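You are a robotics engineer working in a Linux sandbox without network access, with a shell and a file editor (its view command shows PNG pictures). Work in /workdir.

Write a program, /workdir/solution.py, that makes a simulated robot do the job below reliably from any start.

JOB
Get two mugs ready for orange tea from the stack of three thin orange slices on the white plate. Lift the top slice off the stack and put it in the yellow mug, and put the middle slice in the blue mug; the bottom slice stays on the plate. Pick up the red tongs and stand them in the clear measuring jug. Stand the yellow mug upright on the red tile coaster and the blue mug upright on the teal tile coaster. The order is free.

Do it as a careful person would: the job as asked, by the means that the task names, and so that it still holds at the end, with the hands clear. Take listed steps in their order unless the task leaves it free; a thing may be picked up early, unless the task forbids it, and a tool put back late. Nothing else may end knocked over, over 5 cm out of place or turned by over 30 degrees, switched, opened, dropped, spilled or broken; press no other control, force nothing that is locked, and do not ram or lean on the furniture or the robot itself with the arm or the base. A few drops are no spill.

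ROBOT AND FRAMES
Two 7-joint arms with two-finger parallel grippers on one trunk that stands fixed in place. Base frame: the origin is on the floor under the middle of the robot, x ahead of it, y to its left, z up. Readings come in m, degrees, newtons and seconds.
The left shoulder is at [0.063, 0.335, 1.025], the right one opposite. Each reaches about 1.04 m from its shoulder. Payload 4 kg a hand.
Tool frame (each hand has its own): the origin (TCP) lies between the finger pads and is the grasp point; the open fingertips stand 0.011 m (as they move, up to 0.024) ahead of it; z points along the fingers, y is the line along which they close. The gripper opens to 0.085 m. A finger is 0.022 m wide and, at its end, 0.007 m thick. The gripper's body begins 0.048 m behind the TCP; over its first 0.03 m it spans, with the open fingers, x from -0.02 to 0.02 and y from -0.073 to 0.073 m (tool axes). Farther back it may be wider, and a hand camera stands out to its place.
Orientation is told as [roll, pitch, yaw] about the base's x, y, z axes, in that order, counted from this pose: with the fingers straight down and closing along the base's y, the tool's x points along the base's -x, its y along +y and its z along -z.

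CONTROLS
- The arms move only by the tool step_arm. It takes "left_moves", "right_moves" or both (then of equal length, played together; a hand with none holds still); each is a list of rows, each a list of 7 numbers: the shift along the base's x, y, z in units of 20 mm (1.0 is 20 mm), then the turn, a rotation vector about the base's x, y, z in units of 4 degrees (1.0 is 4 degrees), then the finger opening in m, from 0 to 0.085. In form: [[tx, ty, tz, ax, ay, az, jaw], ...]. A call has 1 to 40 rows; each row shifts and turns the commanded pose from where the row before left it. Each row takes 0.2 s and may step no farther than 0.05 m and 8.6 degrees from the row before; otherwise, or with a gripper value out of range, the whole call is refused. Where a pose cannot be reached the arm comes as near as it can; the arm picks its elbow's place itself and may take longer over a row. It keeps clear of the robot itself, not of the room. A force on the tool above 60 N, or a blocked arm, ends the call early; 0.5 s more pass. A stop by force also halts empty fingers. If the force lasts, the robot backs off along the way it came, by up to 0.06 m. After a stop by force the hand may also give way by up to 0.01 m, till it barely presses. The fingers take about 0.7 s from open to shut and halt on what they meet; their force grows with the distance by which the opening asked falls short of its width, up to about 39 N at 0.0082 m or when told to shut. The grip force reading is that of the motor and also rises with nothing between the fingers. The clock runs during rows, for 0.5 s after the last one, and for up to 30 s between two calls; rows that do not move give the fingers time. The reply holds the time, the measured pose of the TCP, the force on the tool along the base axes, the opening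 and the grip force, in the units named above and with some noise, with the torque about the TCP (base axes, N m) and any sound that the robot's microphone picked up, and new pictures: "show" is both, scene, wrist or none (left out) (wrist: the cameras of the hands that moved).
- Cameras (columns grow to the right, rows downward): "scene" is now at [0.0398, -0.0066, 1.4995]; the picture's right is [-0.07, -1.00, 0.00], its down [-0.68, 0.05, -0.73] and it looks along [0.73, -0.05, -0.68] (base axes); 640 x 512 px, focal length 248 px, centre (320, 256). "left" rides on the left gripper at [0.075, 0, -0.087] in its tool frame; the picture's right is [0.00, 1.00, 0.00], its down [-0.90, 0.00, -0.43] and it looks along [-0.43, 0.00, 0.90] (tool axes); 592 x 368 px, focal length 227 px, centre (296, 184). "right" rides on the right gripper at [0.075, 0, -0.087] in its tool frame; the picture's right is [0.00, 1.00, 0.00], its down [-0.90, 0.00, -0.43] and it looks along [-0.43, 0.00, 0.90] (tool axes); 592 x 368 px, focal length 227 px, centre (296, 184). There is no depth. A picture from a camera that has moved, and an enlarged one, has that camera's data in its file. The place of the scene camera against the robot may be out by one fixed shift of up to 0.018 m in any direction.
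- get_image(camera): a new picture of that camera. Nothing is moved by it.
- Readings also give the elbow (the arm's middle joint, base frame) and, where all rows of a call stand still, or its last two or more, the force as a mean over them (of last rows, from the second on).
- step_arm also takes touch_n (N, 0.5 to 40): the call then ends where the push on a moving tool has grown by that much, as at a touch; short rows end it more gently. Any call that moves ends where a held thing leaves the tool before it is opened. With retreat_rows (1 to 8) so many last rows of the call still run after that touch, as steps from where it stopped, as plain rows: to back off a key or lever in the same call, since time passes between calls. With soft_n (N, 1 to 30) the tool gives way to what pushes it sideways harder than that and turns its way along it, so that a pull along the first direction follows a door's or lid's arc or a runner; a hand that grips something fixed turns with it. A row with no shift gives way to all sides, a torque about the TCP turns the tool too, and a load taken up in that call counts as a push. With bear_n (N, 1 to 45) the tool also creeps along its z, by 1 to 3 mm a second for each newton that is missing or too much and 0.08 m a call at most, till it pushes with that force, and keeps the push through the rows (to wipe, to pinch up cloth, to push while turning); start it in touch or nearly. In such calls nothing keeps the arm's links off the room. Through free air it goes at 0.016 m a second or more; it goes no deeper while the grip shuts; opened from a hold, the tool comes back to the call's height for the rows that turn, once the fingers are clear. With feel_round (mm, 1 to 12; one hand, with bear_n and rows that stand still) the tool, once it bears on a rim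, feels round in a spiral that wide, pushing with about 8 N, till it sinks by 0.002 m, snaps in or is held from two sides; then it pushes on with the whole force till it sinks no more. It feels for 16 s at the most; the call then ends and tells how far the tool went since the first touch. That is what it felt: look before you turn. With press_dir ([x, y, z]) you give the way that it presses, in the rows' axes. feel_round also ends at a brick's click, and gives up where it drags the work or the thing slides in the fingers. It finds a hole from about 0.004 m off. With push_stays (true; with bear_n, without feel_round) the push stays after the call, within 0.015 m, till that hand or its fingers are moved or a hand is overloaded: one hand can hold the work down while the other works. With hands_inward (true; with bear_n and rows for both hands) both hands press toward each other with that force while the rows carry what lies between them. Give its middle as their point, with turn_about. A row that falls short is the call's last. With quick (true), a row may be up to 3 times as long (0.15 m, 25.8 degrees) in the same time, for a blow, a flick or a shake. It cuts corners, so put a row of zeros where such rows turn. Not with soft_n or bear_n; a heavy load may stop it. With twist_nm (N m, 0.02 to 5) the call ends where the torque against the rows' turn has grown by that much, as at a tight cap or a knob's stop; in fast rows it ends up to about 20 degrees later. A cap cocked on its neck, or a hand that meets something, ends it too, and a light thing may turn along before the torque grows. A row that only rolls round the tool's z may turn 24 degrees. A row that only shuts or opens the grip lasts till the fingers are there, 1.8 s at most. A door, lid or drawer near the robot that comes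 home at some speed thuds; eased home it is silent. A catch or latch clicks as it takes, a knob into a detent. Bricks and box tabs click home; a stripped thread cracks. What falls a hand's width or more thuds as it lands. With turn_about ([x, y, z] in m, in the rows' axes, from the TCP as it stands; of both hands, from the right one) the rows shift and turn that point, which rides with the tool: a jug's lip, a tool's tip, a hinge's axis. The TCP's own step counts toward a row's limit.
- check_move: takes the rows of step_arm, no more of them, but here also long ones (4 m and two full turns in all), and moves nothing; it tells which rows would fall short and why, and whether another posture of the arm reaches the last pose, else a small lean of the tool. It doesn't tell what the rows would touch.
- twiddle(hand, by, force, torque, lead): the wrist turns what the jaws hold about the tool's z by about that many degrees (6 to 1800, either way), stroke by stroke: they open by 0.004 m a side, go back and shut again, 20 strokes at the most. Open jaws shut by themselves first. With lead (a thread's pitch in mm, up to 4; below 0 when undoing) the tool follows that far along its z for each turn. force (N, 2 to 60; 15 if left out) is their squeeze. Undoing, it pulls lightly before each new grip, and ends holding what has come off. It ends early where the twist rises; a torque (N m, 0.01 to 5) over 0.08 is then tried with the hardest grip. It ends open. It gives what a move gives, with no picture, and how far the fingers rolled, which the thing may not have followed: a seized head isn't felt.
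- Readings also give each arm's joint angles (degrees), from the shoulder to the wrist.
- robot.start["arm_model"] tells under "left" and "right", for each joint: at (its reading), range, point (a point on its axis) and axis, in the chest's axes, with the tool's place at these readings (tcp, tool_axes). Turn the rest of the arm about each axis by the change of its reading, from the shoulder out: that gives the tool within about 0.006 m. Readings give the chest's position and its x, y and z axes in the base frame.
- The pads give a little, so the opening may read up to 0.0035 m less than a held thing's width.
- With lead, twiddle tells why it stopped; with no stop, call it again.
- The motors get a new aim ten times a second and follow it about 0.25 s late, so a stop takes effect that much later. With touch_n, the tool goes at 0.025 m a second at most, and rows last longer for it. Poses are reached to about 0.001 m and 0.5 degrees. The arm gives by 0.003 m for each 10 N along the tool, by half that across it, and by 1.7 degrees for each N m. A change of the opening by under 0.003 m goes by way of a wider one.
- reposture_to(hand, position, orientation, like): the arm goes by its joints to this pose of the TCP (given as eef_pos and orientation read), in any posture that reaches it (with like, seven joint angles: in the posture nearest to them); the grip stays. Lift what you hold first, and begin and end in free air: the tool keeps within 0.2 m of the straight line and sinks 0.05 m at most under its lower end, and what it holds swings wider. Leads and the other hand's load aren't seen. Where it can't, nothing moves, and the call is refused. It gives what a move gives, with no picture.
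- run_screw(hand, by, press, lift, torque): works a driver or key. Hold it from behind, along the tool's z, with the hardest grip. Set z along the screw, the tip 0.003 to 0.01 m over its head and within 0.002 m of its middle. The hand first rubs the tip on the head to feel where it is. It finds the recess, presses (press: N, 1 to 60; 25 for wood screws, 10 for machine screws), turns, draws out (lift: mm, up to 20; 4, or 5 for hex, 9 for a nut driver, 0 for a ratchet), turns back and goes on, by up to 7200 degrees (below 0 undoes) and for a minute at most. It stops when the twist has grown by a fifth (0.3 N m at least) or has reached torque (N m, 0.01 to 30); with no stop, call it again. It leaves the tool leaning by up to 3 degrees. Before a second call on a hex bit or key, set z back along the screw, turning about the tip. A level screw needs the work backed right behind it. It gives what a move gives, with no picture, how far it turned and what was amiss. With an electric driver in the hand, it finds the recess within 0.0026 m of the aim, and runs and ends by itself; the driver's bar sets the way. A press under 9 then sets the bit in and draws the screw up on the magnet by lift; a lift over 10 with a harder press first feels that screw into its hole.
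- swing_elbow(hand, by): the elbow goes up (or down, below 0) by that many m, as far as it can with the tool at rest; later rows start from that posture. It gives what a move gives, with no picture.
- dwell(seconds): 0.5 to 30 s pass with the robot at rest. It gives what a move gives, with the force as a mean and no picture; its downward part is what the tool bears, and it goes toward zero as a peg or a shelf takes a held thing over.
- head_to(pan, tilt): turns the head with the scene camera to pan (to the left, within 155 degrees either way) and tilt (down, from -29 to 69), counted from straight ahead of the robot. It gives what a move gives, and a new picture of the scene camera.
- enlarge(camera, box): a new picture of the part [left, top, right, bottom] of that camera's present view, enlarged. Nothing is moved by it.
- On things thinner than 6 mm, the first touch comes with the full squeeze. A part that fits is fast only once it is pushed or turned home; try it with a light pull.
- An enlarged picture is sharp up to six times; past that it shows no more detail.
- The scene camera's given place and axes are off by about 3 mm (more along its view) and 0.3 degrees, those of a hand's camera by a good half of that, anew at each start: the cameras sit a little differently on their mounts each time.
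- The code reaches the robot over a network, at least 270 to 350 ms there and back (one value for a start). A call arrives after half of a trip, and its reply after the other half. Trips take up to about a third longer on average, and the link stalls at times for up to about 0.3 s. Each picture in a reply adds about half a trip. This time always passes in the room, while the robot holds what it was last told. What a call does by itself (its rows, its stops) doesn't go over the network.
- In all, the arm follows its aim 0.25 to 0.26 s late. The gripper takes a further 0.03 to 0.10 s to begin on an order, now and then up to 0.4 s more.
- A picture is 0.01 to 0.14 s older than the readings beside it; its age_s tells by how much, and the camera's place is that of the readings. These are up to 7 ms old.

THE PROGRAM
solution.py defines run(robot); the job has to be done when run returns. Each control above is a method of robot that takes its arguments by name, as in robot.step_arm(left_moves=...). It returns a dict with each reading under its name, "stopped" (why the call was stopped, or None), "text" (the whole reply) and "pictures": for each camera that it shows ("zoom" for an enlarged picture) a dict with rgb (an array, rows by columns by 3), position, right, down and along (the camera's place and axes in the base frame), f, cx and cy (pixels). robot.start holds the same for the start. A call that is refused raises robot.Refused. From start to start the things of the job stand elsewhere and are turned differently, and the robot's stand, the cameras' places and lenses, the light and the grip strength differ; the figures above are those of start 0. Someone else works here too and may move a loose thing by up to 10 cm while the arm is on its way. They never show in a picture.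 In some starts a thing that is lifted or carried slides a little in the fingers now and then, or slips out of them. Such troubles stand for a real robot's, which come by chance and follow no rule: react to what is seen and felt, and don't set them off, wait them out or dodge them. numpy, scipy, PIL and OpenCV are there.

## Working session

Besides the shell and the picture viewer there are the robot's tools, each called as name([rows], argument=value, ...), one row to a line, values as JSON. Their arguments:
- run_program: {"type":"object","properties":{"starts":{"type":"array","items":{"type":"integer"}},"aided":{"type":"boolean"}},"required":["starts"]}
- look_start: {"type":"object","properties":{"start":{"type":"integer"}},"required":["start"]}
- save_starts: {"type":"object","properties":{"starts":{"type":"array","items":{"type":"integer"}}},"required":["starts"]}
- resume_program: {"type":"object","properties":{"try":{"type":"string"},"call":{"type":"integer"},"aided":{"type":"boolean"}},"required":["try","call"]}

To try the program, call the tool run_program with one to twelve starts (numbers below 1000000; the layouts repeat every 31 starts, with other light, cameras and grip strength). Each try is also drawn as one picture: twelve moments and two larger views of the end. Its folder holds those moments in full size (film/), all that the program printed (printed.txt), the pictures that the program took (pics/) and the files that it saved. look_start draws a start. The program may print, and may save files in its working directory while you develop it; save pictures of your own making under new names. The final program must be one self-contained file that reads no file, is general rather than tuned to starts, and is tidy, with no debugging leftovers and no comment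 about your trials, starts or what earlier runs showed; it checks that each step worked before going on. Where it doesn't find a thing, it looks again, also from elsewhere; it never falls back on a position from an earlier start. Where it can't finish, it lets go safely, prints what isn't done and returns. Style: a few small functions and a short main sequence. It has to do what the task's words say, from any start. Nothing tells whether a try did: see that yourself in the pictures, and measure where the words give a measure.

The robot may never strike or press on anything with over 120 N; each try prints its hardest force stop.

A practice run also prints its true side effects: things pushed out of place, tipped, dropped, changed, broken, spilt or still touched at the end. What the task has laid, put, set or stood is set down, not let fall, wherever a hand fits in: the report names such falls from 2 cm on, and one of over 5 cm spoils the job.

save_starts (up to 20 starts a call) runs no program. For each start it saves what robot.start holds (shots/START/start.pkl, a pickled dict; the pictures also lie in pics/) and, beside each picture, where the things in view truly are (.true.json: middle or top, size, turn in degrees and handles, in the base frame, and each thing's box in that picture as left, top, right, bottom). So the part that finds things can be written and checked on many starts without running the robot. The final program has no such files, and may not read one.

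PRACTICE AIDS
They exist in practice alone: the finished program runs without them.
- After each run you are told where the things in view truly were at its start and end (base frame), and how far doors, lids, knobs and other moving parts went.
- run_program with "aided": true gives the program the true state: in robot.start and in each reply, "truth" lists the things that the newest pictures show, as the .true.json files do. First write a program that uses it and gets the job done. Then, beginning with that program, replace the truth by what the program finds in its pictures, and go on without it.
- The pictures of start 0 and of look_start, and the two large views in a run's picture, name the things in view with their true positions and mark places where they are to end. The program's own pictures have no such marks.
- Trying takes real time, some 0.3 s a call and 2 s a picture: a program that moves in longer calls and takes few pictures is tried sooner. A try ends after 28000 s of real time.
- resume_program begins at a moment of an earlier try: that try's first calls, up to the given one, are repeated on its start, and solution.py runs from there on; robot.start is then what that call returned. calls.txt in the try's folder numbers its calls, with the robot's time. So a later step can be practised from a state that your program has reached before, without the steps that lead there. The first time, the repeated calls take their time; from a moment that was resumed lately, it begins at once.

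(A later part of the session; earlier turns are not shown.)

```bash
cd /workdir && cat src/p3_job.py
```

```text
# ---------------------------------------------------------------- what is known of the counter

MUGS, COASTERS = ("yellow mug", "blue mug"), ("red coaster", "teal coaster")
NAMES = ("tray", *MUGS, *COASTERS, "stack", "stray slice", "plate", "jug", "tongs")
# The match that confirms a thing where it is expected, and the one that tells anew where it is.
ENOUGH = {"tray": (0.3, 0.4), "mug": (0.3, 0.45), "coaster": (0.01, 0.55), "stack": (0.3, 0.5), "slice": (0.25, 0.33),
          "plate": (0.25, 0.42), "jug": (0.18, 0.28), "tongs": (0.5, 0.72), "stood": (0.33, 0.33)}
ON_RIM = 0.4  # the match that tells a slice on a mug's rim from one inside it
# Where the left hand looks from (x, y, z, tilt), and the right one opposite; the second round is for doubtful cases.
ROUNDS = (((0.46, 0.34, 1.25, 8), (0.57, 0.19, 1.26, 19), (0.71, 0.26, 1.26, 38)),
          ((0.48, 0.15, 1.25, 10), (0.62, 0.46, 1.25, 27)))


class Cell:
    """The two arms, the things as they were last seen, and the mugs that have their slice."""

    def __init__(self, robot):
        self.robot, self.arms = robot, [Arm(robot, side) for side in ("left", "right")]
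        self.things, self.filled = {}, set()

    def known(self, *names):
        return {name: self.things[name] for name in names if name in self.things}

    def places(self, *names):
        return [thing.at for thing in self.known(*names).values()]

    def boxes(self, *without, **added):
        things = {**self.things, **added, "counter": Thing(np.append(WORK_MIDDLE, COUNTER))}
        return boxes_of({name: thing for name, thing in things.items() if name not in without})

    def stack_top(self):
        return PLATE_FLOOR + SLICE_THICK * (3 - len(self.filled))

    def find(self, name, views, near=None, within=0.14):
        """The best match for the thing of this name: near a place, or anywhere."""
        colour, _, kind = name.rpartition(" ")
        if kind == "mug":
            mug = find_mug(views, colour, near, within)
            on_tile = any(apart(mug.at, tile) < 0.05 for tile in self.places(*COASTERS))
            return find_mug(views, colour, mug.at, 0.025, TILE_HEIGHT) if on_tile else mug
        if kind == "slice":
            return self.find_stray(views, near, within)
        views = [view.beside_mugs(self.places(*MUGS)) for view in views]
        if kind == "coaster":
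            return find_coaster(views, colour, near, within)
        if kind == "stack":
            return find_slices(views, "warm", PLATE_FLOOR, self.stack_top(), boxes_of(self.known("tray")), near, within)
        if kind == "jug":
            return find_jug(views, boxes_of(self.known("tray", "plate", *MUGS, *COASTERS)), near, within)
        return find_tray(views) if kind == "tray" else {"plate": find_plate, "tongs": find_tongs}[kind](views, near, within)

    def find_on_rim(self, views, mug):
        """The best match for a slice that lies across the rim of the mug at this place."""
        rim = mug[2] - COUNTER + MUG_HEIGHT
        return find_slices(views, "orange", rim, rim + SLICE_THICK, boxes_of({}), mug, MUG_RADIUS + 0.005)

    def find_stray(self, views, near, within):
        """A single slice on a mug's rim, else the best match for one on the counter or the plate."""
        for mug in self.places(*MUGS):
            if (found := self.find_on_rim(views, mug)).match > ON_RIM:
                return found
        stack = [(pose(np.append(at[:2], COUNTER), np.eye(3)), STACK_BODY) for at in self.places("stack")]
        views = [view.beside_mugs(self.places(*MUGS)).without(*stack) for view in views]
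        return find_slices(views, "warm", PLATE_FLOOR, 0.02, boxes_of(self.known("tray")), near, within)

    def follow(self, name, views):
        """The best match round a thing's last place. A good one right there wins; for a coaster, a glimpse does.
        The stack keeps its place while that is filled, so that a stray slice beside it is not taken for it."""
        near, (confirming, telling) = self.things[name].at, ENOUGH[name.split()[-1]]
        if name == "stack" and warm_share(views, face := np.append(near[:2], COUNTER + self.stack_top())) > 0.75:
            return Thing(face, match=1.0)
        close = self.find(name, views, near, 0.012)
        stays = close.match > (confirming if name in COASTERS else telling) and apart(close.at, near) < 0.012
        return close if stays else self.find(name, views, near)

    def notice(self, name, found):
        """Takes in a sighting. Tells whether it shows the thing."""
        confirming, telling = ENOUGH[name.split()[-1]]
        if found.match > telling:
            self.things[name] = found
        return name in self.things and found.match > confirming and apart(found.at, self.things[name].at) < 0.02

    def tour(self, stations):
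        """Takes the hands, as mirror images, to these stations and then to rest. Gives their views."""
        for arm in self.arms:
            arm.unwind(arm.front, FRONT_JOINTS)
        stops, views = [FRONT, *(pose(station[:3], aimed(0, station[3])) for station in stations), REST], []
        for start, goal in zip(stops, stops[1:]):
            poses = np.concatenate([track([start, goal], 0.04), goal[None]])
            reading = self.robot.step_arm(left_moves=rows_through(poses, OPEN).tolist(),
                                          right_moves=rows_through(MIRROR @ poses @ MIRROR, OPEN).tolist(),
                                          show="none" if goal is REST else "wrist")
            if reading["stopped"]:
                raise Trouble(f"the arms were stopped: {reading['stopped']}")
            if goal is not REST:
                views += [arm.view(reading) for arm in self.arms]
        for arm in self.arms:
            arm.aim = arm.rest
        return views

    def survey(self, thorough=False):
        """Finds all things afresh from above, and from further places if asked or if one is missing."""
        views, missing = self.tour(ROUNDS[0]), NAMES
        if not thorough:
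            missing = self.recognise(views)
        if set(missing) - {"stray slice"}:
            missing = self.recognise(views + self.tour(ROUNDS[1]))
        for name in missing:
            self.things.pop(name, None)

    def recognise(self, views):
        """Looks for each thing where it was, then anywhere. Tells which are missing."""
        missing = [name for name in NAMES if not (name in self.things and self.notice(name, self.follow(name, views))
                                                  or self.notice(name, self.find(name, views)))]
        self.things.pop("tongs stood", None)
        if "jug" not in missing and ("tongs" in missing or self.things["tongs"].match < 0.85):
            if self.notice("tongs stood", find_stood_tongs(views, self.things["jug"])):
                self.things.pop("tongs", None)
                return set(missing) - {"tongs"}
        return missing

    def head_view(self, place):
        """An enlarged picture of the head camera round this place."""
        whole = View(self.robot.start["pictures"]["scene"], cast=0.0)
        middle, size = whole.pixels(place + 0.07 * UP), whole.free.shape[::-1]
        box = np.rint(np.clip([middle - (100, 80), middle + (100, 80)], 0, size)).astype(int)
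        return View(self.robot.enlarge(camera="scene", box=box.ravel().tolist())["pictures"]["zoom"], cast=0.0)

    def glance(self, view, wanted, skip=None):
        """Corrects the places of the wanted thing and of those that this view looks down on. Tells whether it shows the first."""
        seen = {}
        for name, known in self.known(*NAMES[1:]).items():
            steep = apart(view.eye, known.at) < 1.7 * (view.eye[2] - COUNTER)
            if name == wanted or name != skip and steep and view.sample(np.ones_like(view.free), known.at[None])[0]:
                found = self.follow(name, [view])
                seen[name] = self.notice(name, found if name == "tongs" else replace(found, turn=known.turn))
        return seen[wanted]


# ---------------------------------------------------------------- the errands

@dataclass
class Grasps:
    """Ways to take a thing: the hand's pose, the thing's frame, the opening beforehand and a cost, for each."""
    poses: np.ndarray
    frames: np.ndarray
    jaws: np.ndarray
    costs: np.ndarray


def fingertip_depth(rotation, jaw):
    """How far the lowest corner of the fingers lies under the TCP."""
    return abs(rotation[..., 2, 0]) * 0.011 + abs(rotation[..., 2, 1]) * (jaw / 2 + 0.007) - rotation[..., 2, 2] * finger_reach(jaw)


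class Errand:
    """Bringing one thing, the load, to another, the goal. A subclass tells how it is taken and how it is put."""

    change = 30  # how many degrees a grasp should differ from one that failed

    def __init__(self, cell, load, goal, words):
        self.cell, self.load, self.goal, self.words = cell, load, goal, words
        self.tries, self.tried = 0, []

    def ready(self):
        return self.load in self.cell.things and self.goal in self.cell.things

    def standoff(self, poses):
        return backed(poses, 0.06)

    def retreat(self, poses):
        return self.standoff(poses)

    def opened(self, poses, jaw):
        return poses

    def put_costs(self, arm, start, held):
        """The hand's poses at the goal for each way of holding the load, and their costs when coming from start."""
        targets, costs = self.targets()
        boxes = self.boxes_at_goal()
        places = targets @ np.linalg.inv(held)[..., None, :, :]
        costs = costs + cost_of(margins(carried(raised(targets, self.entry), self.body), self.body[:, 3], boxes))
        for poses, share in ((places, 1), (raised(places, self.entry), 0.5), (aloft(self.retreat(places)), 0.5)):
            costs = costs + share * arm.cost(poses, hand_body(self.parting), boxes)
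        start = start[..., None, :, :]
        wrist_midway = arm.limits(blend(start, places, 0.5))[0][..., -5:]
        return places, costs + cost_of(wrist_midway) + angle_between(start, places) / 200

    def plan(self, arm, keep=None):
        """The cost, pose, opening and hold of this arm's best grasp. It keeps to the turn of a given pose if it can."""
        grasps, boxes = self.grasps(), self.boxes_at_load()
        hands = np.array([hand_body(jaw) for jaw in grasps.jaws])[:, None]
        standoffs = self.standoff(grasps.poses)
        poses = [self.opened(grasps.poses, grasps.jaws), raised(grasps.poses, self.lift), standoffs, aloft(standoffs)]
        costs = grasps.costs + arm.cost(np.stack(poses, 1), hands, boxes) @ (1, 0.5, 0.3, 0.3)
        costs += sum(ramp(-angle_between(tried, grasps.poses), -self.change, -10) for tried in self.tried)
        if keep is not None:
            costs += ramp(angle_between(keep, grasps.poses), 0, 10)
        few = np.argsort(costs)[:50]
        held = np.linalg.inv(grasps.poses[few]) @ grasps.frames[few]
        costs = costs[few] + self.put_costs(arm, grasps.poses[few], held)[1].min(1)
        best = np.argmin(costs)
        return costs[best], grasps.poses[few[best]], grasps.jaws[few[best]], held[best]

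    def adopt(self, plan):
        cost, self.grasp, self.arm.jaw, self.held = plan
        if cost >= BARRED / 2:
            raise Trouble(f"there is no way to take the {self.load} to the {self.goal}")

    def grasp_stands(self):
        """Takes a look and plans anew. Tells whether the grasp stays about as it was."""
        before, self.view = self.grasp, self.arm.look()
        self.seen = self.cell.glance(self.view, self.load)
        self.adopt(self.plan(self.arm, keep=before))
        return apart(spot(self.grasp), spot(before)) < 0.012 and angle_between(before, self.grasp) < 5

    def approach(self):
        """Brings the better arm high over the load and lets it down before it, with a look from both places."""
        self.arm, plan = min(((arm, self.plan(arm)) for arm in self.cell.arms), key=lambda choice: choice[1][0])
        self.adopt(plan)
        self.arm.unwind(self.arm.rest, REST_JOINTS)
        for _ in range(4):
            self.arm.travel(aloft(self.standoff(self.grasp)), self.cell.boxes())
            self.arm.raise_elbow()
            if self.grasp_stands():
                if self.arm.feel(self.standoff(self.grasp), 4, 0.005):
                    raise Trouble(f"something is in the way to the {self.load}")
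                if self.grasp_stands() and self.seen:
                    return
                self.arm.move(aloft(self.arm.aim))
        raise Trouble(f"the {self.load} is not where it was")

    def best_place(self):
        places, costs = self.put_costs(self.arm, self.arm.aim, self.held)
        if costs.min() >= BARRED / 2:
            raise Trouble(f"there is no way to the {self.goal}")
        return places[np.argmin(costs)]

    def deliver(self):
        """Carries the load over the goal, with a look at it on the way. Tells the hand's pose for putting it."""
        arm = self.arm
        for _ in range(4):
            place, before = self.best_place(), self.cell.things[self.goal]
            way = track([arm.aim, *arm.route(raised(place, self.entry), self.cell.boxes(self.load))], 0.022)
            far = np.flatnonzero(apart(spot(way), spot(place)) > self.sight)
            if len(far):
                arm.move(*way[:far[-1] + 1], step=0.023)
            self.cell.glance(arm.look(), self.goal, skip=self.load)
            if apart(self.cell.things[self.goal].at, before.at) < 0.02:
                place = self.best_place()
                arm.travel(raised(place, self.entry), self.cell.boxes(self.load))
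                return place
        raise Trouble(f"the {self.goal} does not stay in one place")

    def carry_out(self):
        """Makes one try. Tells whether all of its steps went well."""
        self.tries += 1
        try:
            self.approach()
            self.take()
            self.arm.load = np.c_[carried(self.held, self.body), self.body[:, 3]]
            self.arm.move(raised(self.arm.aim, self.lift), step=0.008)
            if not self.arm.holds():
                raise Trouble(f"the {self.load} is not in the hand")
            self.put(self.deliver())
            return True
        except Trouble as trouble:
            print(f"Trouble: {trouble}.")
            self.tried.append(self.grasp)
            with suppress(Trouble):
                self.give_up()
            return False
        finally:
            self.arm.jaw, self.arm.load = OPEN, self.arm.load[:0]
            with suppress(Trouble):
                self.arm.move(aloft(self.arm.aim))
            with suppress(Trouble):
                self.arm.travel(self.arm.rest, self.cell.boxes())

    def let_go(self):
        self.arm.grip(self.parting)
        self.arm.load = self.arm.load[:0]
        self.arm.move(self.retreat(self.arm.aim), step=0.01)

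    def give_up(self):
        """Takes what is still in the hand back to where it came from, and frees the hand."""
        arm = self.arm
        if arm.holds():
            with suppress(Trouble):
                arm.travel(raised(self.grasp, self.lift), self.cell.boxes(self.load))
            arm.feel(raised(arm.aim, spot(self.grasp)[2] - spot(arm.aim)[2] - 0.01), 3)
        if len(arm.load) or spot(arm.aim)[2] < COUNTER + MUG_HEIGHT:
            self.let_go()


class SliceErrand(Errand):
    """The slice on top of the stack, or one that has strayed from it, into a mug."""
    body, parting, sight, lift, entry = SLICE_BODY, 0.08, 0.09, 0.025, 0.02
    change, pinched = 60, False
    PINCH_DEPTH, PINCH_JAW = 0.0062, 0.0555  # a firmer squeeze could crush the slice

    def done(self):
        return self.goal in self.cell.filled

    def ready(self):
        self.load = "stray slice" if "stray slice" in self.cell.things else "stack"
        return super().ready() and self.cell.filled >= set(MUGS[:MUGS.index(self.goal)])

    def standoff(self, poses):
        """Higher up, with the camera where the fingers were."""
        return shifted(poses, 0.075 * UP - (poses[..., :3, :3] @ CAMERA) * (1, 1, 0))

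    def pinch(self, face, rotation, jaw=2 * SLICE_RADIUS, depth=PINCH_DEPTH):
        """The hand's pose with its fingertips this far under a slice's face."""
        corner = rotation[..., 2] * finger_reach(jaw) - rotation[..., 0] * 0.008 * (rotation[..., 2, 0, None] > 0.05)
        return pose(face - corner * (1, 1, 0) + (fingertip_depth(rotation, jaw) - depth)[..., None] * UP, rotation)

    def on_mug(self):
        return self.cell.things[self.load].at[2] > COUNTER + MUG_HEIGHT

    def opened(self, poses, jaw):
        """Beside a stray slice, the open fingers go down to the counter."""
        return poses if self.load == "stack" or self.on_mug() else raised(poses, -0.02)

    def grasps(self):
        """A stray slice may lean on the stack or on the plate's rim: the fingers close across that slope."""
        azimuth, tilt = cases(range(-180, 180, 15), (0, 10, 20, 30))
        face, costs = self.cell.things[self.load].at, tilt / 40
        for support, reach, weight in (("stack", 0.075, 6), ("plate", PLATE_RADIUS + 0.04, 1.5)):
            for place in self.cell.places(support):
                if self.load != "stack" and apart(face, place) < reach:
                    costs = costs + weight * np.sin(np.radians(azimuth - bearing(face - place))) ** 2
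        return Grasps(self.pinch(face, aimed(azimuth, tilt)), pose(face, turned(UP, azimuth)), np.full(len(tilt), self.parting), costs)

    def boxes_at_load(self):
        return self.cell.boxes("stack", "stray slice", "plate", "counter")

    def boxes_at_goal(self):
        return self.cell.boxes(self.load)

    def targets(self):
        azimuth, lean = cases(range(-180, 180, 15), (0, 8, 16, 24))
        height = MUG_HEIGHT + SLICE_THICK + 0.005 + SLICE_RADIUS * np.sin(np.radians(lean))
        return pose(self.cell.things[self.goal].at + height[:, None] * UP, turned(UP, azimuth) @ turned(-LEFT, lean)), lean / 60

    def feel_top(self, foot, rotation):
        """The height of the slice's face over its foot, felt with shut fingers."""
        arm, above = self.arm, self.pinch(foot, rotation, 0.0, -0.045)
        arm.jaw = 0.0
        arm.move(raised(above, 0.05), above)
        arm.feel(self.pinch(foot, rotation, 0.0, 0.002), 2.5, step=0.002)
        top = spot(arm.measured())[2] - fingertip_depth(rotation, 0.0) - foot[2] + 0.0005
        arm.move(raised(arm.aim, 0.008))
        return top

    def take(self):
        arm, rotation, face = self.arm, self.grasp[:3, :3], self.cell.things[self.load].at
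        if self.load == "stack":
            points = disc(face, 0.05)
            face = np.average(points, 0, self.view.sample(self.view.tint("warm"), points))
        foot = face - SLICE_THICK * UP if self.on_mug() else np.append(face[:2], COUNTER)
        top = self.feel_top(foot, rotation)
        if top < SLICE_THICK / 2 or self.load == "stack" and abs(top - self.cell.stack_top()) > SLICE_THICK / 2:
            raise Trouble(f"the {self.load} is not as high as it should be")
        perched = self.on_mug() or any(apart(foot, stack) < 0.027 for stack in self.cell.places("stack"))
        lowest = self.pinch(foot + top * UP, rotation, depth=self.PINCH_DEPTH if perched else top + 0.01)
        arm.grip(self.parting)
        if arm.feel(raised(lowest, 0.003), 2.5, step=0.002) or arm.feel(lowest, 2.5, step=0.002):
            if spot(arm.aim)[2] - fingertip_depth(rotation, self.parting) > foot[2] + top - 0.003:
                raise Trouble("a finger came down on the slice")
            arm.move(raised(arm.aim, fingertip_depth(rotation, self.PINCH_JAW) - fingertip_depth(rotation, self.parting)))
        self.grasp, self.pinched = arm.aim, True
        for _ in range(2):
            arm.grip(self.PINCH_JAW + 0.01)
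            arm.grip(self.PINCH_JAW)
            if arm.holds():
                return
        raise Trouble("the slice is not between the fingers")

    def put(self, place):
        arm = self.arm
        arm.move(place, step=0.008)
        if rim_match(arm.look(), self.cell.things[self.goal]) < 0.15:
            arm.move(raised(place, self.entry))
            raise Trouble(f"the {self.goal} is not under the slice")
        self.let_go()
        if not self.look_inside():
            raise Trouble(f"the slice is not in the {self.goal}")

    def look_inside(self):
        """Tells, from above the mug, whether the slice lies in it, and notes it if so."""
        view, mug = self.arm.look(), self.cell.things[self.goal]
        orange = ruddiness(view, mug) > (0.42 if self.goal == "yellow mug" else 0.25)
        if orange and self.cell.find_on_rim([view], mug.at).match < ON_RIM:
            self.cell.filled.add(self.goal)
            self.cell.things.pop("stray slice", None)
        return self.done()

    def give_up(self):
        """A slice that was lost on the way may have fallen into its mug."""
        lost = self.pinched and not self.arm.holds()
        super().give_up()
        if lost:
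            self.arm.travel(self.retreat(self.best_place()), self.cell.boxes())
            self.look_inside()


class MugErrand(Errand):
    """A mug, held by its wall, onto a coaster."""
    body, parting, sight, lift, entry = MUG_BODY, OPEN, 0.14, 0.04, 0.032

    def done(self):
        places = self.cell.places(self.load, self.goal)
        return len(places) == 2 and apart(*places) < 0.015

    def grasps(self):
        azimuth, tilt = cases(range(-180, 180, 12), (25, 35, 45, 54, 62))
        mug, lean = self.cell.things[self.load], np.radians(tilt)
        under_rim = (0.039 - MUG_RADIUS * np.sin(lean)) / np.cos(lean)
        poses = pose(mug.at + (MUG_HEIGHT - under_rim)[:, None] * UP, aimed(azimuth, tilt))
        frames = np.broadcast_to(pose(mug.at, turned(UP, mug.turn)), poses.shape)
        return Grasps(poses, frames, np.full(len(tilt), OPEN), abs(tilt - 40) / 60)

    def boxes_at_load(self):
        return self.cell.boxes(self.load, handle=self.cell.things[self.load])

    def boxes_at_goal(self):
        return self.cell.boxes(self.load, self.goal)

    def targets(self):
        return pose(self.cell.things[self.goal].at + TILE_HEIGHT * UP, turned(UP, np.arange(0, 360, 12.0))), 0

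    def take(self):
        arm = self.arm
        arm.move(self.standoff(self.grasp))
        touched = arm.feel(backed(self.grasp, 0.04), 4, 0.005) or arm.feel(self.grasp, 4, 0.005)
        if touched and np.linalg.norm(spot(arm.aim) - spot(self.grasp)) > 0.008:
            raise Trouble(f"a finger met the {self.load}")
        if abs(arm.grip(0.0) - 2 * MUG_RADIUS) > 0.005:
            raise Trouble(f"the {self.load} is not between the fingers")

    def put(self, place):
        if not self.arm.feel(raised(place, -0.015), 4):
            raise Trouble(f"the {self.load} finds nothing to rest on")
        frame = self.arm.aim @ self.held
        self.cell.things[self.load] = Thing(spot(frame), bearing(frame[:3, 0]))
        self.let_go()


class TongsErrand(Errand):
    """The tongs, pinched shut near one end, on their other end into the jug."""
    body, parting, sight, lift, entry = TONGS_BODY, OPEN, 0.12, 0.04, 0.178

    def done(self):
        return "tongs stood" in self.cell.things

    def standoff(self, poses):
        return raised(backed(poses, 0.07), 0.02)

    def retreat(self, poses):
        return backed(poses, 0.13)

    def opened(self, poses, jaw):
        """Grasp poses raised by as much as the open fingers reach lower than the shut ones."""
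        return raised(poses, (fingertip_depth(poses[..., :3, :3], jaw) - fingertip_depth(poses[..., :3, :3], 0.014)).clip(0))

    def grasps(self):
        """Tongs that lie far off are taken askew; the shutting fingers turn them into line."""
        tongs = self.cell.things[self.load]
        along, pitch, side, flip, skew = cases((-0.065, -0.04, 0.025, 0.055), range(-5, 56, 10), (-1, -0.5, 0, 0.5, 1),
                                               (0, 180), range(-40, 41, 20))
        tips_down, gap = along < 0, 2 * tongs_half_gap(along)
        width = (gap + 0.04 * abs(np.sin(np.radians(skew)))) / np.cos(np.radians(skew))
        azimuth, roll = tongs.turn + skew + 180 * ~tips_down, side * np.degrees(np.arcsin(0.013 / (gap + 0.01)))
        rotation = turned(heading(azimuth), roll) @ aimed(azimuth, pitch) @ turned(UP, flip)
        height = fingertip_depth(rotation, 0.014) + 0.004
        pinched = tongs.at + TONGS_AXIS * UP + along[:, None] * heading(tongs.turn)
        lower_end = pinched + abs(np.where(tips_down, TONGS_TIP, TONGS_HINGE) - along)[:, None] * heading(azimuth)
        poses = pose(pinched + rotation[..., 2] * ((height - TONGS_AXIS) / rotation[..., 2, 2])[:, None], rotation)
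        frames = pose(lower_end, turned(heading(azimuth), roll) @ turned(UP, azimuth))
        others = boxes_of(self.cell.known("tray", "plate", "jug", *MUGS, *COASTERS))
        swing = abs(skew) / 5 + cost_of(margins(carried(frames, self.body), self.body[:, 3], others)) + BARRED * (width > 0.072)
        costs = (roll / 12) ** 2 + (along / 0.07) ** 2 + abs(pitch - 25) / 60 + 1.0 * ~tips_down + swing * (skew != 0)
        return Grasps(poses, frames, (width + 0.033).clip(max=OPEN), costs)

    def boxes_at_load(self):
        return self.cell.boxes(self.load, spine=self.cell.things[self.load])

    def boxes_at_goal(self):
        return self.cell.boxes(self.load)

    def targets(self):
        azimuth, lean = cases(range(0, 360, 15), (-17, 17))
        jug = self.cell.things[self.goal]
        feet = jug.at + JUG_FLOOR * UP - 0.01 * np.sign(lean)[:, None] * heading(azimuth)
        toward_spout = ramp(-np.sign(lean) * (heading(azimuth) @ heading(jug.turn)), 0.6, 0.9)
        return pose(feet, turned(UP, azimuth) @ turned(LEFT, 90 + lean)), toward_spout

    def take(self):
        arm, start = self.arm, self.opened(self.grasp, self.arm.jaw)
        arm.move(raised(start, 0.035))
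        if arm.feel(start, 4, 0.005) and spot(arm.aim)[2] > spot(start)[2] + 0.008:
            raise Trouble("a finger came down on the tongs")
        jaws = np.linspace(arm.jaw, 0.014, 6)[1:]
        arm.send(shifted(self.opened(np.stack([self.grasp] * 5), jaws), spot(arm.aim) - spot(start)), jaws)
        if not 0.007 < arm.grip(0.0) < 0.022:
            raise Trouble("the tongs are not between the fingers")

    def put(self, place):
        """The hand hides the jug from its own camera here, so the head has the last look at it."""
        arm, jug = self.arm, self.cell.things[self.goal]
        sighted = self.cell.find(self.goal, [self.cell.head_view(jug.at)], jug.at)
        if sighted.match > ENOUGH["jug"][1] and apart(sighted.at, jug.at) > 0.04:
            raise Trouble("the jug is not under the tongs")
        touched = arm.feel(raised(place, -0.02), 3, 0.005)
        if not touched or spot(arm.aim)[2] > spot(place)[2] + 0.018:
            arm.move(raised(place, self.entry))
            raise Trouble("the tongs do not come down on the jug's floor")
        arm.send(np.stack([arm.aim] * 8), np.linspace(0.018, 0.06, 8))
        self.cell.things["tongs stood"] = jug
        del self.cell.things[self.load]
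        self.let_go()


def next_errand(errands):
    """The first errand that can be done; one that keeps failing is put off, and in the end left."""
    left = [errand for errand in errands if not errand.done() and errand.ready() and errand.tries < 8]
    return min(left, key=lambda errand: errand.tries // 3, default=None)


def run(robot):
    cell = Cell(robot)
    slices = [SliceErrand(cell, "stack", mug, f"a slice in the {mug}") for mug in MUGS]
    mugs = [MugErrand(cell, mug, coaster, f"the {mug} on the {coaster}") for mug, coaster in zip(MUGS, COASTERS)]
    tongs = TongsErrand(cell, "tongs", "jug", "the tongs in the jug")
    try:
        cell.survey()
        mugs.sort(key=lambda errand: -sum(place[0] for place in cell.places(errand.goal)))
        while errand := next_errand([*slices, *mugs, tongs]):
            cell.survey(thorough=not errand.carry_out())
    except (Trouble, robot.Refused) as trouble:
        print(f"Giving up: {trouble}.")
    print("Not done:", ", ".join(errand.words for errand in (*slices, *mugs, tongs) if not errand.done()) or "nothing")
```

```bash
cd /workdir && cat src/p0_head.py src/p2_arm.py
```

```text
"""Orange tea: a slice into each mug, the mugs onto their coasters, the tongs into the jug."""
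from contextlib import suppress
from copy import copy
from dataclasses import dataclass, replace
from itertools import product

import cv2
import numpy as np
from scipy.ndimage import map_coordinates
from scipy.optimize import minimize
from scipy.spatial.transform import Rotation

# Sizes in m. Heights of things are counted from the counter top.
COUNTER = 0.875
WORK_MIDDLE, WORK_HALF = np.array([0.73, 0.0]), np.array([0.36, 0.72])
MUG_RADIUS, MUG_HEIGHT = 0.039, 0.090
JUG_RADIUS, JUG_HEIGHT, JUG_FLOOR = 0.0585, 0.145, 0.007
SLICE_RADIUS, SLICE_THICK = 0.030, 0.008
PLATE_RADIUS, PLATE_HEIGHT, PLATE_FLOOR = 0.110, 0.017, 0.005
TILE_HALF, TILE_HEIGHT = 0.044, 0.008
TRAY_LENGTH, TRAY_WIDTH = 0.39, 0.21
TONGS_HINGE, TONGS_TIP, TONGS_AXIS = -0.147, 0.132, 0.012
UPPER_ARM, FOREARM, HAND, OPEN = 0.4209, 0.3146, 0.3096, 0.085
CAMERA = np.array([0.075, 0.0, -0.087])  # the hand camera's place in the tool's axes
AHEAD, LEFT, UP = np.eye(3)
BARRED = 100.0  # the cost of a pose that touches something or is out of reach


class Trouble(Exception):
    """A step cannot go on as planned."""


@dataclass
class Thing:
    """Something found: its place, its turn in degrees, and how well it matched."""
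    at: np.ndarray
    turn: float = 0.0
    match: float = 0.0


# ---------------------------------------------------------------- geometry; all of it takes arrays of cases

def heading(degrees):
    """Level unit vectors that point at these angles."""
    angle = np.radians(degrees)
    return np.stack([np.cos(angle), np.sin(angle), np.zeros_like(angle)], -1)


def bearing(vector):
    return np.degrees(np.arctan2(vector[..., 1], vector[..., 0]))


def apart(a, b):
    """Distance seen from above."""
    return np.hypot(a[..., 0] - b[..., 0], a[..., 1] - b[..., 1])


def ramp(value, low, high):
    return np.clip((value - low) / (high - low), 0, 1)


def unit(vector):
    return vector / (np.linalg.norm(vector, axis=-1, keepdims=True) + 1e-12)


def cases(*options):
    """Every combination of the options, as one array for each."""
    return np.array(list(product(*options)), float).T


def turned(axis, degrees):
    vector = axis * np.asarray(degrees)[..., None]
    return Rotation.from_rotvec(vector.reshape(-1, 3), degrees=True).as_matrix().reshape(vector.shape + (3,))


def turn_between(start, goal):
    """The rotation vectors, in degrees, that lead from one pose to another."""
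    change = goal[..., :3, :3] @ np.swapaxes(start[..., :3, :3], -1, -2)
    return Rotation.from_matrix(change.reshape(-1, 3, 3)).as_rotvec(degrees=True).reshape(change.shape[:-1])


def angle_between(start, goal):
    return np.linalg.norm(turn_between(start, goal), axis=-1)


def aimed(azimuth, tilt):
    """The hand tilted from straight down toward the azimuth, its camera on the upper side."""
    return turned(UP, azimuth) @ turned(-LEFT, tilt) @ np.diag([1.0, -1.0, -1.0])


def pose(position, rotation):
    matrix = np.zeros(np.broadcast_shapes(np.shape(position)[:-1], rotation.shape[:-2]) + (4, 4))
    matrix[..., :3, :3], matrix[..., :3, 3], matrix[..., 3, 3] = rotation, position, 1
    return matrix


def spot(poses):
    return poses[..., :3, 3]


def shifted(poses, offset):
    return pose(spot(poses) + offset, poses[..., :3, :3])


def raised(poses, height):
    return shifted(poses, np.multiply.outer(height, UP))


def aloft(poses):
    """The poses raised till the hand is above all loose things."""
    return raised(poses, (COUNTER + JUG_HEIGHT + 0.04 - spot(poses)[..., 2]).clip(0))


def backed(poses, distance):
    return shifted(poses, -np.asarray(distance)[..., None] * poses[..., :3, 2])


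def blend(start, goal, share):
    position = spot(start) + np.asarray(share)[..., None] * (spot(goal) - spot(start))
    return pose(position, turned(turn_between(start, goal), share) @ start[..., :3, :3])


def track(stops, step):
    """Poses from the first stop through the others, at most this far and 7 degrees apart, with a rest at the end."""
    parts = [stops[0][None]]
    for start, goal in zip(stops, stops[1:]):
        length = max(np.linalg.norm(spot(goal) - spot(start)) / step, angle_between(start, goal) / 7)
        parts.append(blend(start, goal, np.linspace(0, 1, int(np.ceil(length - 0.01)) + 1)[1:]))
    return np.concatenate(parts + [stops[-1][None]])


def rows_through(poses, jaws):
    """The rows of step_arm that lead from the first pose through the others."""
    turns = turn_between(poses[:-1], poses[1:])
    return np.c_[np.diff(spot(poses), axis=0) / 0.02, turns / 4, np.broadcast_to(jaws, len(turns))]


def carried(poses, points):
    """Points that are given in the axes of these poses, in the axes that the poses are given in."""
    return points[..., :3] @ np.swapaxes(poses[..., :3, :3], -1, -2) + spot(poses)[..., None, :]


# ---------------------------------------------------------------- shapes

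def ring(radius, height, ball):
    """A ring of balls (x, y, z, radius) that reaches out to this radius."""
    return np.c_[heading(np.arange(0, 360, 36)) * (radius - ball) + height * UP, np.full(10, ball)]


def tongs_half_gap(along):
    """Half the gap of the open tongs at this distance from their middle toward the tips."""
    return 0.0198 + 0.11 * along


def finger_reach(jaw):
    """How far the fingertips stand ahead of the TCP at this opening."""
    return 0.011 + 0.05715 * (np.sqrt(1 - (jaw / 2 / 0.05715 - 0.0958) ** 2) - 0.7627)


def hand_body(jaw):
    """The hand with its cameras and wrist, as balls in the tool's axes."""
    tip, half = finger_reach(jaw), jaw / 2
    pairs = [(x, half + 0.0035, tip - 0.0035, 0.0035) for x in (-0.0075, 0.0075)]
    pairs += [(0, half + 0.002, tip - 0.018, 0.009), (0, half + 0.007, tip - 0.036, 0.012),
              (0, half + 0.014, tip - 0.062, 0.017), (0, 0.036 + 0.4 * half, -0.075, 0.02), (0, 0.016, -0.068, 0.02),
              (0.078, 0.012, -0.105, 0.026), (-0.044, 0.012, -0.095, 0.021), (0.055, 0.028, -0.165, 0.028)]
    wrist = [(0, 0, z, radius) for z, radius in ((-0.105, 0.042), (-0.15, 0.044), (-0.2, 0.048), (-0.255, 0.05))]
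    return np.vstack([pairs, np.multiply(pairs, (1, -1, 1, 1)), wrist])


# Things as balls: the mug and the stack from the counter, the slice from its face, the tongs from their lower end.
MUG_WALL = np.vstack([ring(0.04, 0.084, 0.006), ring(0.04, 0.055, 0.01), ring(0.04, 0.028, 0.01), ring(0.03, 0.006, 0.006)])
MUG_BODY = np.vstack([MUG_WALL, [(0.066, 0, 0.07, 0.012), (0.066, 0, 0.045, 0.012)]])
SLICE_BODY = ring(SLICE_RADIUS, -SLICE_THICK / 2, SLICE_THICK / 2)
STACK_BODY = np.vstack([ring(SLICE_RADIUS + 0.002, PLATE_FLOOR + count * SLICE_THICK, 0.002) for count in (0, 3)])
TONGS_BODY = np.array([(-x, 0, 0, 0.012) for x in np.linspace(0.012, TONGS_TIP - TONGS_HINGE - 0.012, 14)])

# Things in the way, as upright boxes with round corners, counted from the thing's place and along its turn:
# middle (x, y), half sides (x, y), rounding, bottom, top.
MUG_HANDLE = (0.058, 0, 0.013, 0, 0.007, 0.02, 0.084)
BOXES = {"mug": [(0, 0, 0, 0, 0.04, 0, MUG_HEIGHT), MUG_HANDLE], "handle": [MUG_HANDLE],
         "jug": [(0, 0, 0, 0, 0.06, 0, JUG_HEIGHT), (0.015, 0, 0.074, 0, 0.014, 0, JUG_HEIGHT)],
         "coaster": [(0, 0, TILE_HALF, TILE_HALF, 0, 0, TILE_HEIGHT)],
         "plate": [(0, 0, 0, 0, PLATE_RADIUS, 0, PLATE_HEIGHT)],
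         "stack": [(0, 0, 0, 0, SLICE_RADIUS, -0.03, 0)], "slice": [(0, 0, 0, 0, SLICE_RADIUS, -0.03, 0)],
         "tongs": [(-0.075, 0, 0.06, 0, 0.018, 0, 0.024), (0.06, 0, 0.07, 0.03, 0.006, 0, 0.03)],
         "spine": [(0, 0, 0.135, 0, 0.003, 0, 0.026)],
         "stood": [(0, 0, 0, 0, 0.125, JUG_HEIGHT + 0.02, 0.28)],
         "tray": [(0, TRAY_WIDTH / 2, TRAY_LENGTH / 2, TRAY_WIDTH / 2, 0, 0, 0.07),
                  (-0.08, TRAY_WIDTH / 2, 0.095, 0.08, 0, 0, 0.2), (0.1, TRAY_WIDTH / 2, 0, 0, 0.06, 0, 0.11)],
         "counter": [(0, 0, 0.4, 2, 0, -0.9, 0)]}


def boxes_of(things):
    """The things' boxes, as rows of x, y, cosine, sine, half x, half y, rounding, bottom, top."""
    rows = []
    for name, thing in things.items():
        ahead, left = heading(thing.turn), heading(thing.turn + 90)
        for x, y, *sides, bottom, top in BOXES[name.split()[-1]]:
            middle = thing.at + x * ahead + y * left
            rows.append((*middle[:2], *ahead[:2], *sides, middle[2] + bottom, middle[2] + top))
    return np.array(rows, np.float32).reshape(-1, 9)


def gaps(points, boxes):
    """The distance of each point from each box."""
    x, y, cosine, sine, half_x, half_y, rounding, bottom, top = boxes.T
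    points = points.astype(np.float32)
    dx, dy, z = points[..., :1] - x, points[..., 1:2] - y, points[..., 2:]
    beside = np.hypot((abs(cosine * dx + sine * dy) - half_x).clip(0), (abs(cosine * dy - sine * dx) - half_y).clip(0))
    return np.hypot((beside - rounding).clip(0), np.maximum(z - top, bottom - z).clip(0))


# ---------------------------------------------------------------- the arms

# Two poses of the left hand with their joint angles: out of the way, and ahead of the shoulder.
REST, REST_JOINTS = pose((0.5, 0.85, 1.22), aimed(50, 55)), [-50, 15, 0, 81, 0, 29, 0]
FRONT, FRONT_JOINTS = pose((0.46, 0.34, 1.25), aimed(0, 8)), [0, 10, 0, 59, 0, 103, 0]
MIRROR = np.diag([1.0, -1.0, 1.0, 1.0])


def margins(centres, radii, boxes):
    """The room between some balls and each box: below 0 they touch, from 1 on there is plenty."""
    return ((gaps(centres, boxes) - radii[..., None]).min(-2) - 0.001) / 0.03


def cost_of(margin):
    """Grows as margins get small, and passes BARRED where one of them is used up."""
    return ((1 - margin.clip(max=1)) ** 2).sum(-1) + BARRED * (margin < 0).any(-1)


def fall_risk(places, boxes):
    """How bad it would be to lose a load at these places: high up, near the counter's edge or over something tall."""
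    under = places * (1, 1, 0) + (COUNTER + 0.05) * UP
    edge = (abs(places[..., 0] - WORK_MIDDLE[0]) - 0.23).clip(0)
    return 1.5 * (places[..., 2] - COUNTER) + 30 * edge + 2.5 * ramp(-gaps(under, boxes), -0.04, 0).sum(-1)


def plain_ways(start, goal):
    """Ways with two stops between start and goal: over things, and round them."""
    level, pull = cases(np.arange(0.95, 1.36, 0.05), (0.0, 0.06, 0.14))
    over = [raised(pulled, (level - spot(pulled)[:, 2]).clip(0))
            for pulled in (backed(end, pull * (spot(end)[2] < level)) for end in (start, goal))]
    share, *aside = cases((0.0, 0.3), *[(-0.18, -0.11, -0.05, 0, 0.05, 0.11, 0.18)] * 2)
    across = heading(bearing(spot(goal) - spot(start)) + 90)
    around = [shifted(blend(start, goal, s), a[:, None] * across) for s, a in zip((share, 1 - share), aside)]
    return np.stack(np.broadcast_arrays(start, *map(np.concatenate, zip(over, around)), goal), 1)


def varied(way, chance, count=120):
    """This way, and others with its inner stops shifted and turned."""
    shift, turn = chance.normal(size=(2, count, 4, 3)) * np.outer(np.linspace(0, 1, count), (0, 1, 1, 0))[..., None]
    return pose(spot(way) + 0.09 * shift, turned(turn, 25) @ way[:, :3, :3])


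class Arm:
    """One arm with its hand camera. `aim` is the commanded pose, `load` what the hand holds (balls, tool axes)."""
    DOWN = np.diag([-1.0, 1.0, -1.0])  # the tool's axes at which its orientation reads zero

    def __init__(self, robot, side):
        self.robot, self.side, self.reading = robot, side, robot.start
        self.shoulder = np.array([0.063, 0.335 if side == "left" else -0.335, 1.025])
        self.rest, self.front = (p if side == "left" else MIRROR @ p @ MIRROR for p in (REST, FRONT))
        self.aim, self.jaw, self.load = self.measured(), OPEN, np.zeros((0, 4))
        self.cast = self.camera = None

    def read(self, name):
        return self.reading[f"{self.side}_{name}"]

    def measured(self):
        turn = Rotation.from_euler("xyz", self.read("orientation"), degrees=True).as_matrix()
        return pose(self.read("eef_pos"), turn @ self.DOWN)

    def limits(self, poses):
        """Margins to the limits of reach and wrist, and points along the arm with its elbow up. A plumb upper arm
        and a straight wrist count as limits, since the arm swings wildly there."""
        fingers = poses[..., :3, 2]
        wrist = spot(poses) - HAND * fingers
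        reach = np.linalg.norm(wrist - self.shoulder, axis=-1, keepdims=True)
        outward = unit(wrist - self.shoulder)
        hinge = unit(np.cross(UP, outward))
        along = ((UPPER_ARM ** 2 - FOREARM ** 2 + reach ** 2) / (2 * reach)).clip(max=UPPER_ARM)
        elbow = self.shoulder + along * outward + np.sqrt(UPPER_ARM ** 2 - along ** 2) * np.cross(outward, hinge)
        forearm = unit(wrist - elbow)
        bend_axis = unit(np.cross(forearm, fingers))

        def angle(start, end, axis):
            return np.degrees(np.arctan2((np.cross(start, end) * axis).sum(-1), (start * end).sum(-1)))
        bend, roll = angle(forearm, fingers, bend_axis), angle(bend_axis, -poses[..., :3, 1], fingers)
        twist = (angle(hinge, bend_axis, forearm) + roll + 180) % 360 - 180
        twist = np.maximum(abs(twist), abs(roll) * (bend > 35))
        lean = ((elbow - self.shoulder) * np.cross(hinge, UP)).sum(-1)
        room = [(0.718 - reach[..., 0]) / 0.04, (apart(wrist, self.shoulder) - 0.1) / 0.08, lean.clip(0) / 0.08,
                (reach[..., 0] - 0.3) / 0.05, (113 - bend) / 15, *[bend / 40] * 4, (150 - twist) / 70]
        links = [wrist, (2 * wrist + elbow) / 3, (wrist + 2 * elbow) / 3, elbow, (2 * elbow + self.shoulder) / 3]
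        return np.stack(room, -1), np.stack(links, -2)

    def leeway(self, poses, balls, boxes):
        """Margins to the arm's limits, and from the boxes to the arm and to these balls, which ride with the tool."""
        room, links = self.limits(poses)
        return room, np.minimum(margins(carried(poses, balls), balls[..., 3], boxes), margins(links, np.full(5, 0.06), boxes))

    def cost(self, poses, balls, boxes):
        return cost_of(np.concatenate(self.leeway(poses, balls, boxes), -1))

    def send(self, poses, jaws=None, **options):
        """Steps through the poses, one a row. Tells whether the arm was stopped or fell short."""
        rows = rows_through(np.concatenate([self.aim[None], poses]), self.jaw if jaws is None else jaws)
        self.aim, self.jaw = poses[-1], rows[-1, -1]
        for first in range(0, len(rows), 40):
            self.reading = self.robot.step_arm(**{f"{self.side}_moves": rows[first:first + 40].tolist()}, **options)
            if self.reading["stopped"] or "out of reach" in self.reading["text"]:
                self.aim = self.measured()
                return True
        return False

    def move(self, *goals, step=0.015):
        if self.send(track([self.aim, *goals], step)[1:]):
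            raise Trouble(f"the {self.side} arm fell short or was stopped: {self.reading['stopped']}")

    def feel(self, goal, force, step=0.003):
        """Goes slowly toward the goal, allowing for how far the arm stands off its aim. Tells whether it touched."""
        goal = shifted(goal, spot(self.aim) - spot(self.measured()))
        return self.send(track([self.aim, goal], step)[1:], touch_n=force)

    def grip(self, jaw):
        """Sets the opening and tells the width reached."""
        self.send(np.stack([self.aim] * 2), jaw)
        return self.read("width")

    def holds(self):
        return self.read("width") > 0.004 and self.read("gripper_force") > 0.8

    def way_costs(self, ways, boxes):
        """The cost of each way, and whether it is free: well clear of all things, or as clear as one of its ends."""
        poses = blend(ways[:, :-1, None], ways[:, 1:, None], np.linspace(0, 1, 18)).reshape(len(ways), -1, 4, 4)
        lengths = np.linalg.norm(np.diff(spot(ways), axis=1), axis=-1)
        room, clear = self.leeway(poses, np.vstack([hand_body(self.jaw), self.load]), boxes)
        spare = np.concatenate([room, clear - 0.9], -1)
        lack = (spare[:, [0, -1]].min(1, keepdims=True).clip(max=0) - 0.1 - spare).clip(0).sum(-1)
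        strain = cost_of(np.concatenate([room, clear], -1).clip(0)) + BARRED * (lack + (lack > 0))
        risk = fall_risk(spot(poses), boxes) if len(self.load) else 0
        return ((strain + risk + 0.1) * np.repeat(lengths + 0.1, 18, 1)).sum(1), ~lack.any(1)

    def route(self, goal, boxes):
        """The stops of the cheapest way to the goal. The way to rest is taken even if it is tight."""
        ways, chance = plain_ways(self.aim, goal), np.random.default_rng(0)
        for _ in range(8):
            costs, free = self.way_costs(ways, boxes)
            best = np.argmin(costs)
            if free[best]:
                return ways[best, 1:]
            ways = varied(ways[best], chance)
        if goal is not self.rest:
            raise Trouble(f"the {self.side} arm finds no free way")
        return ways[0, 1:]

    def travel(self, goal, boxes):
        self.move(*self.route(goal, boxes), step=0.022 if len(self.load) else 0.04)

    def raise_elbow(self):
        with suppress(self.robot.Refused):
            self.reading = self.robot.swing_elbow(hand=self.side, by=0.2)

    def unwind(self, goal, joints):
        """Goes by the joints to this pose and posture, or else straight to the pose."""
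        orientation = Rotation.from_matrix(goal[:3, :3] @ self.DOWN).as_euler("xyz", degrees=True)
        try:
            self.reading = self.robot.reposture_to(hand=self.side, position=spot(goal).tolist(),
                                                   orientation=orientation.tolist(), like=joints)
            self.aim = goal
        except self.robot.Refused:
            self.move(goal, step=0.04)

    def view(self, reading):
        """The hand camera's view in this reading. The first one also measures the camera's place and colour cast."""
        self.reading = reading
        picture, tool = reading["pictures"][self.side], self.measured()
        if self.camera is None:
            first = View(picture)
            self.cast, self.camera = first.cast, camera_shift([first], [tool])
        return View(picture, tool[:3, :3] @ self.camera, self.cast).past_fingers(self.jaw)

    def look(self):
        if self.send(self.aim[None], show="wrist"):
            raise Trouble(f"the {self.side} arm was stopped: {self.reading['stopped']}")
        return self.view(self.reading).without((self.measured(), self.load))
```

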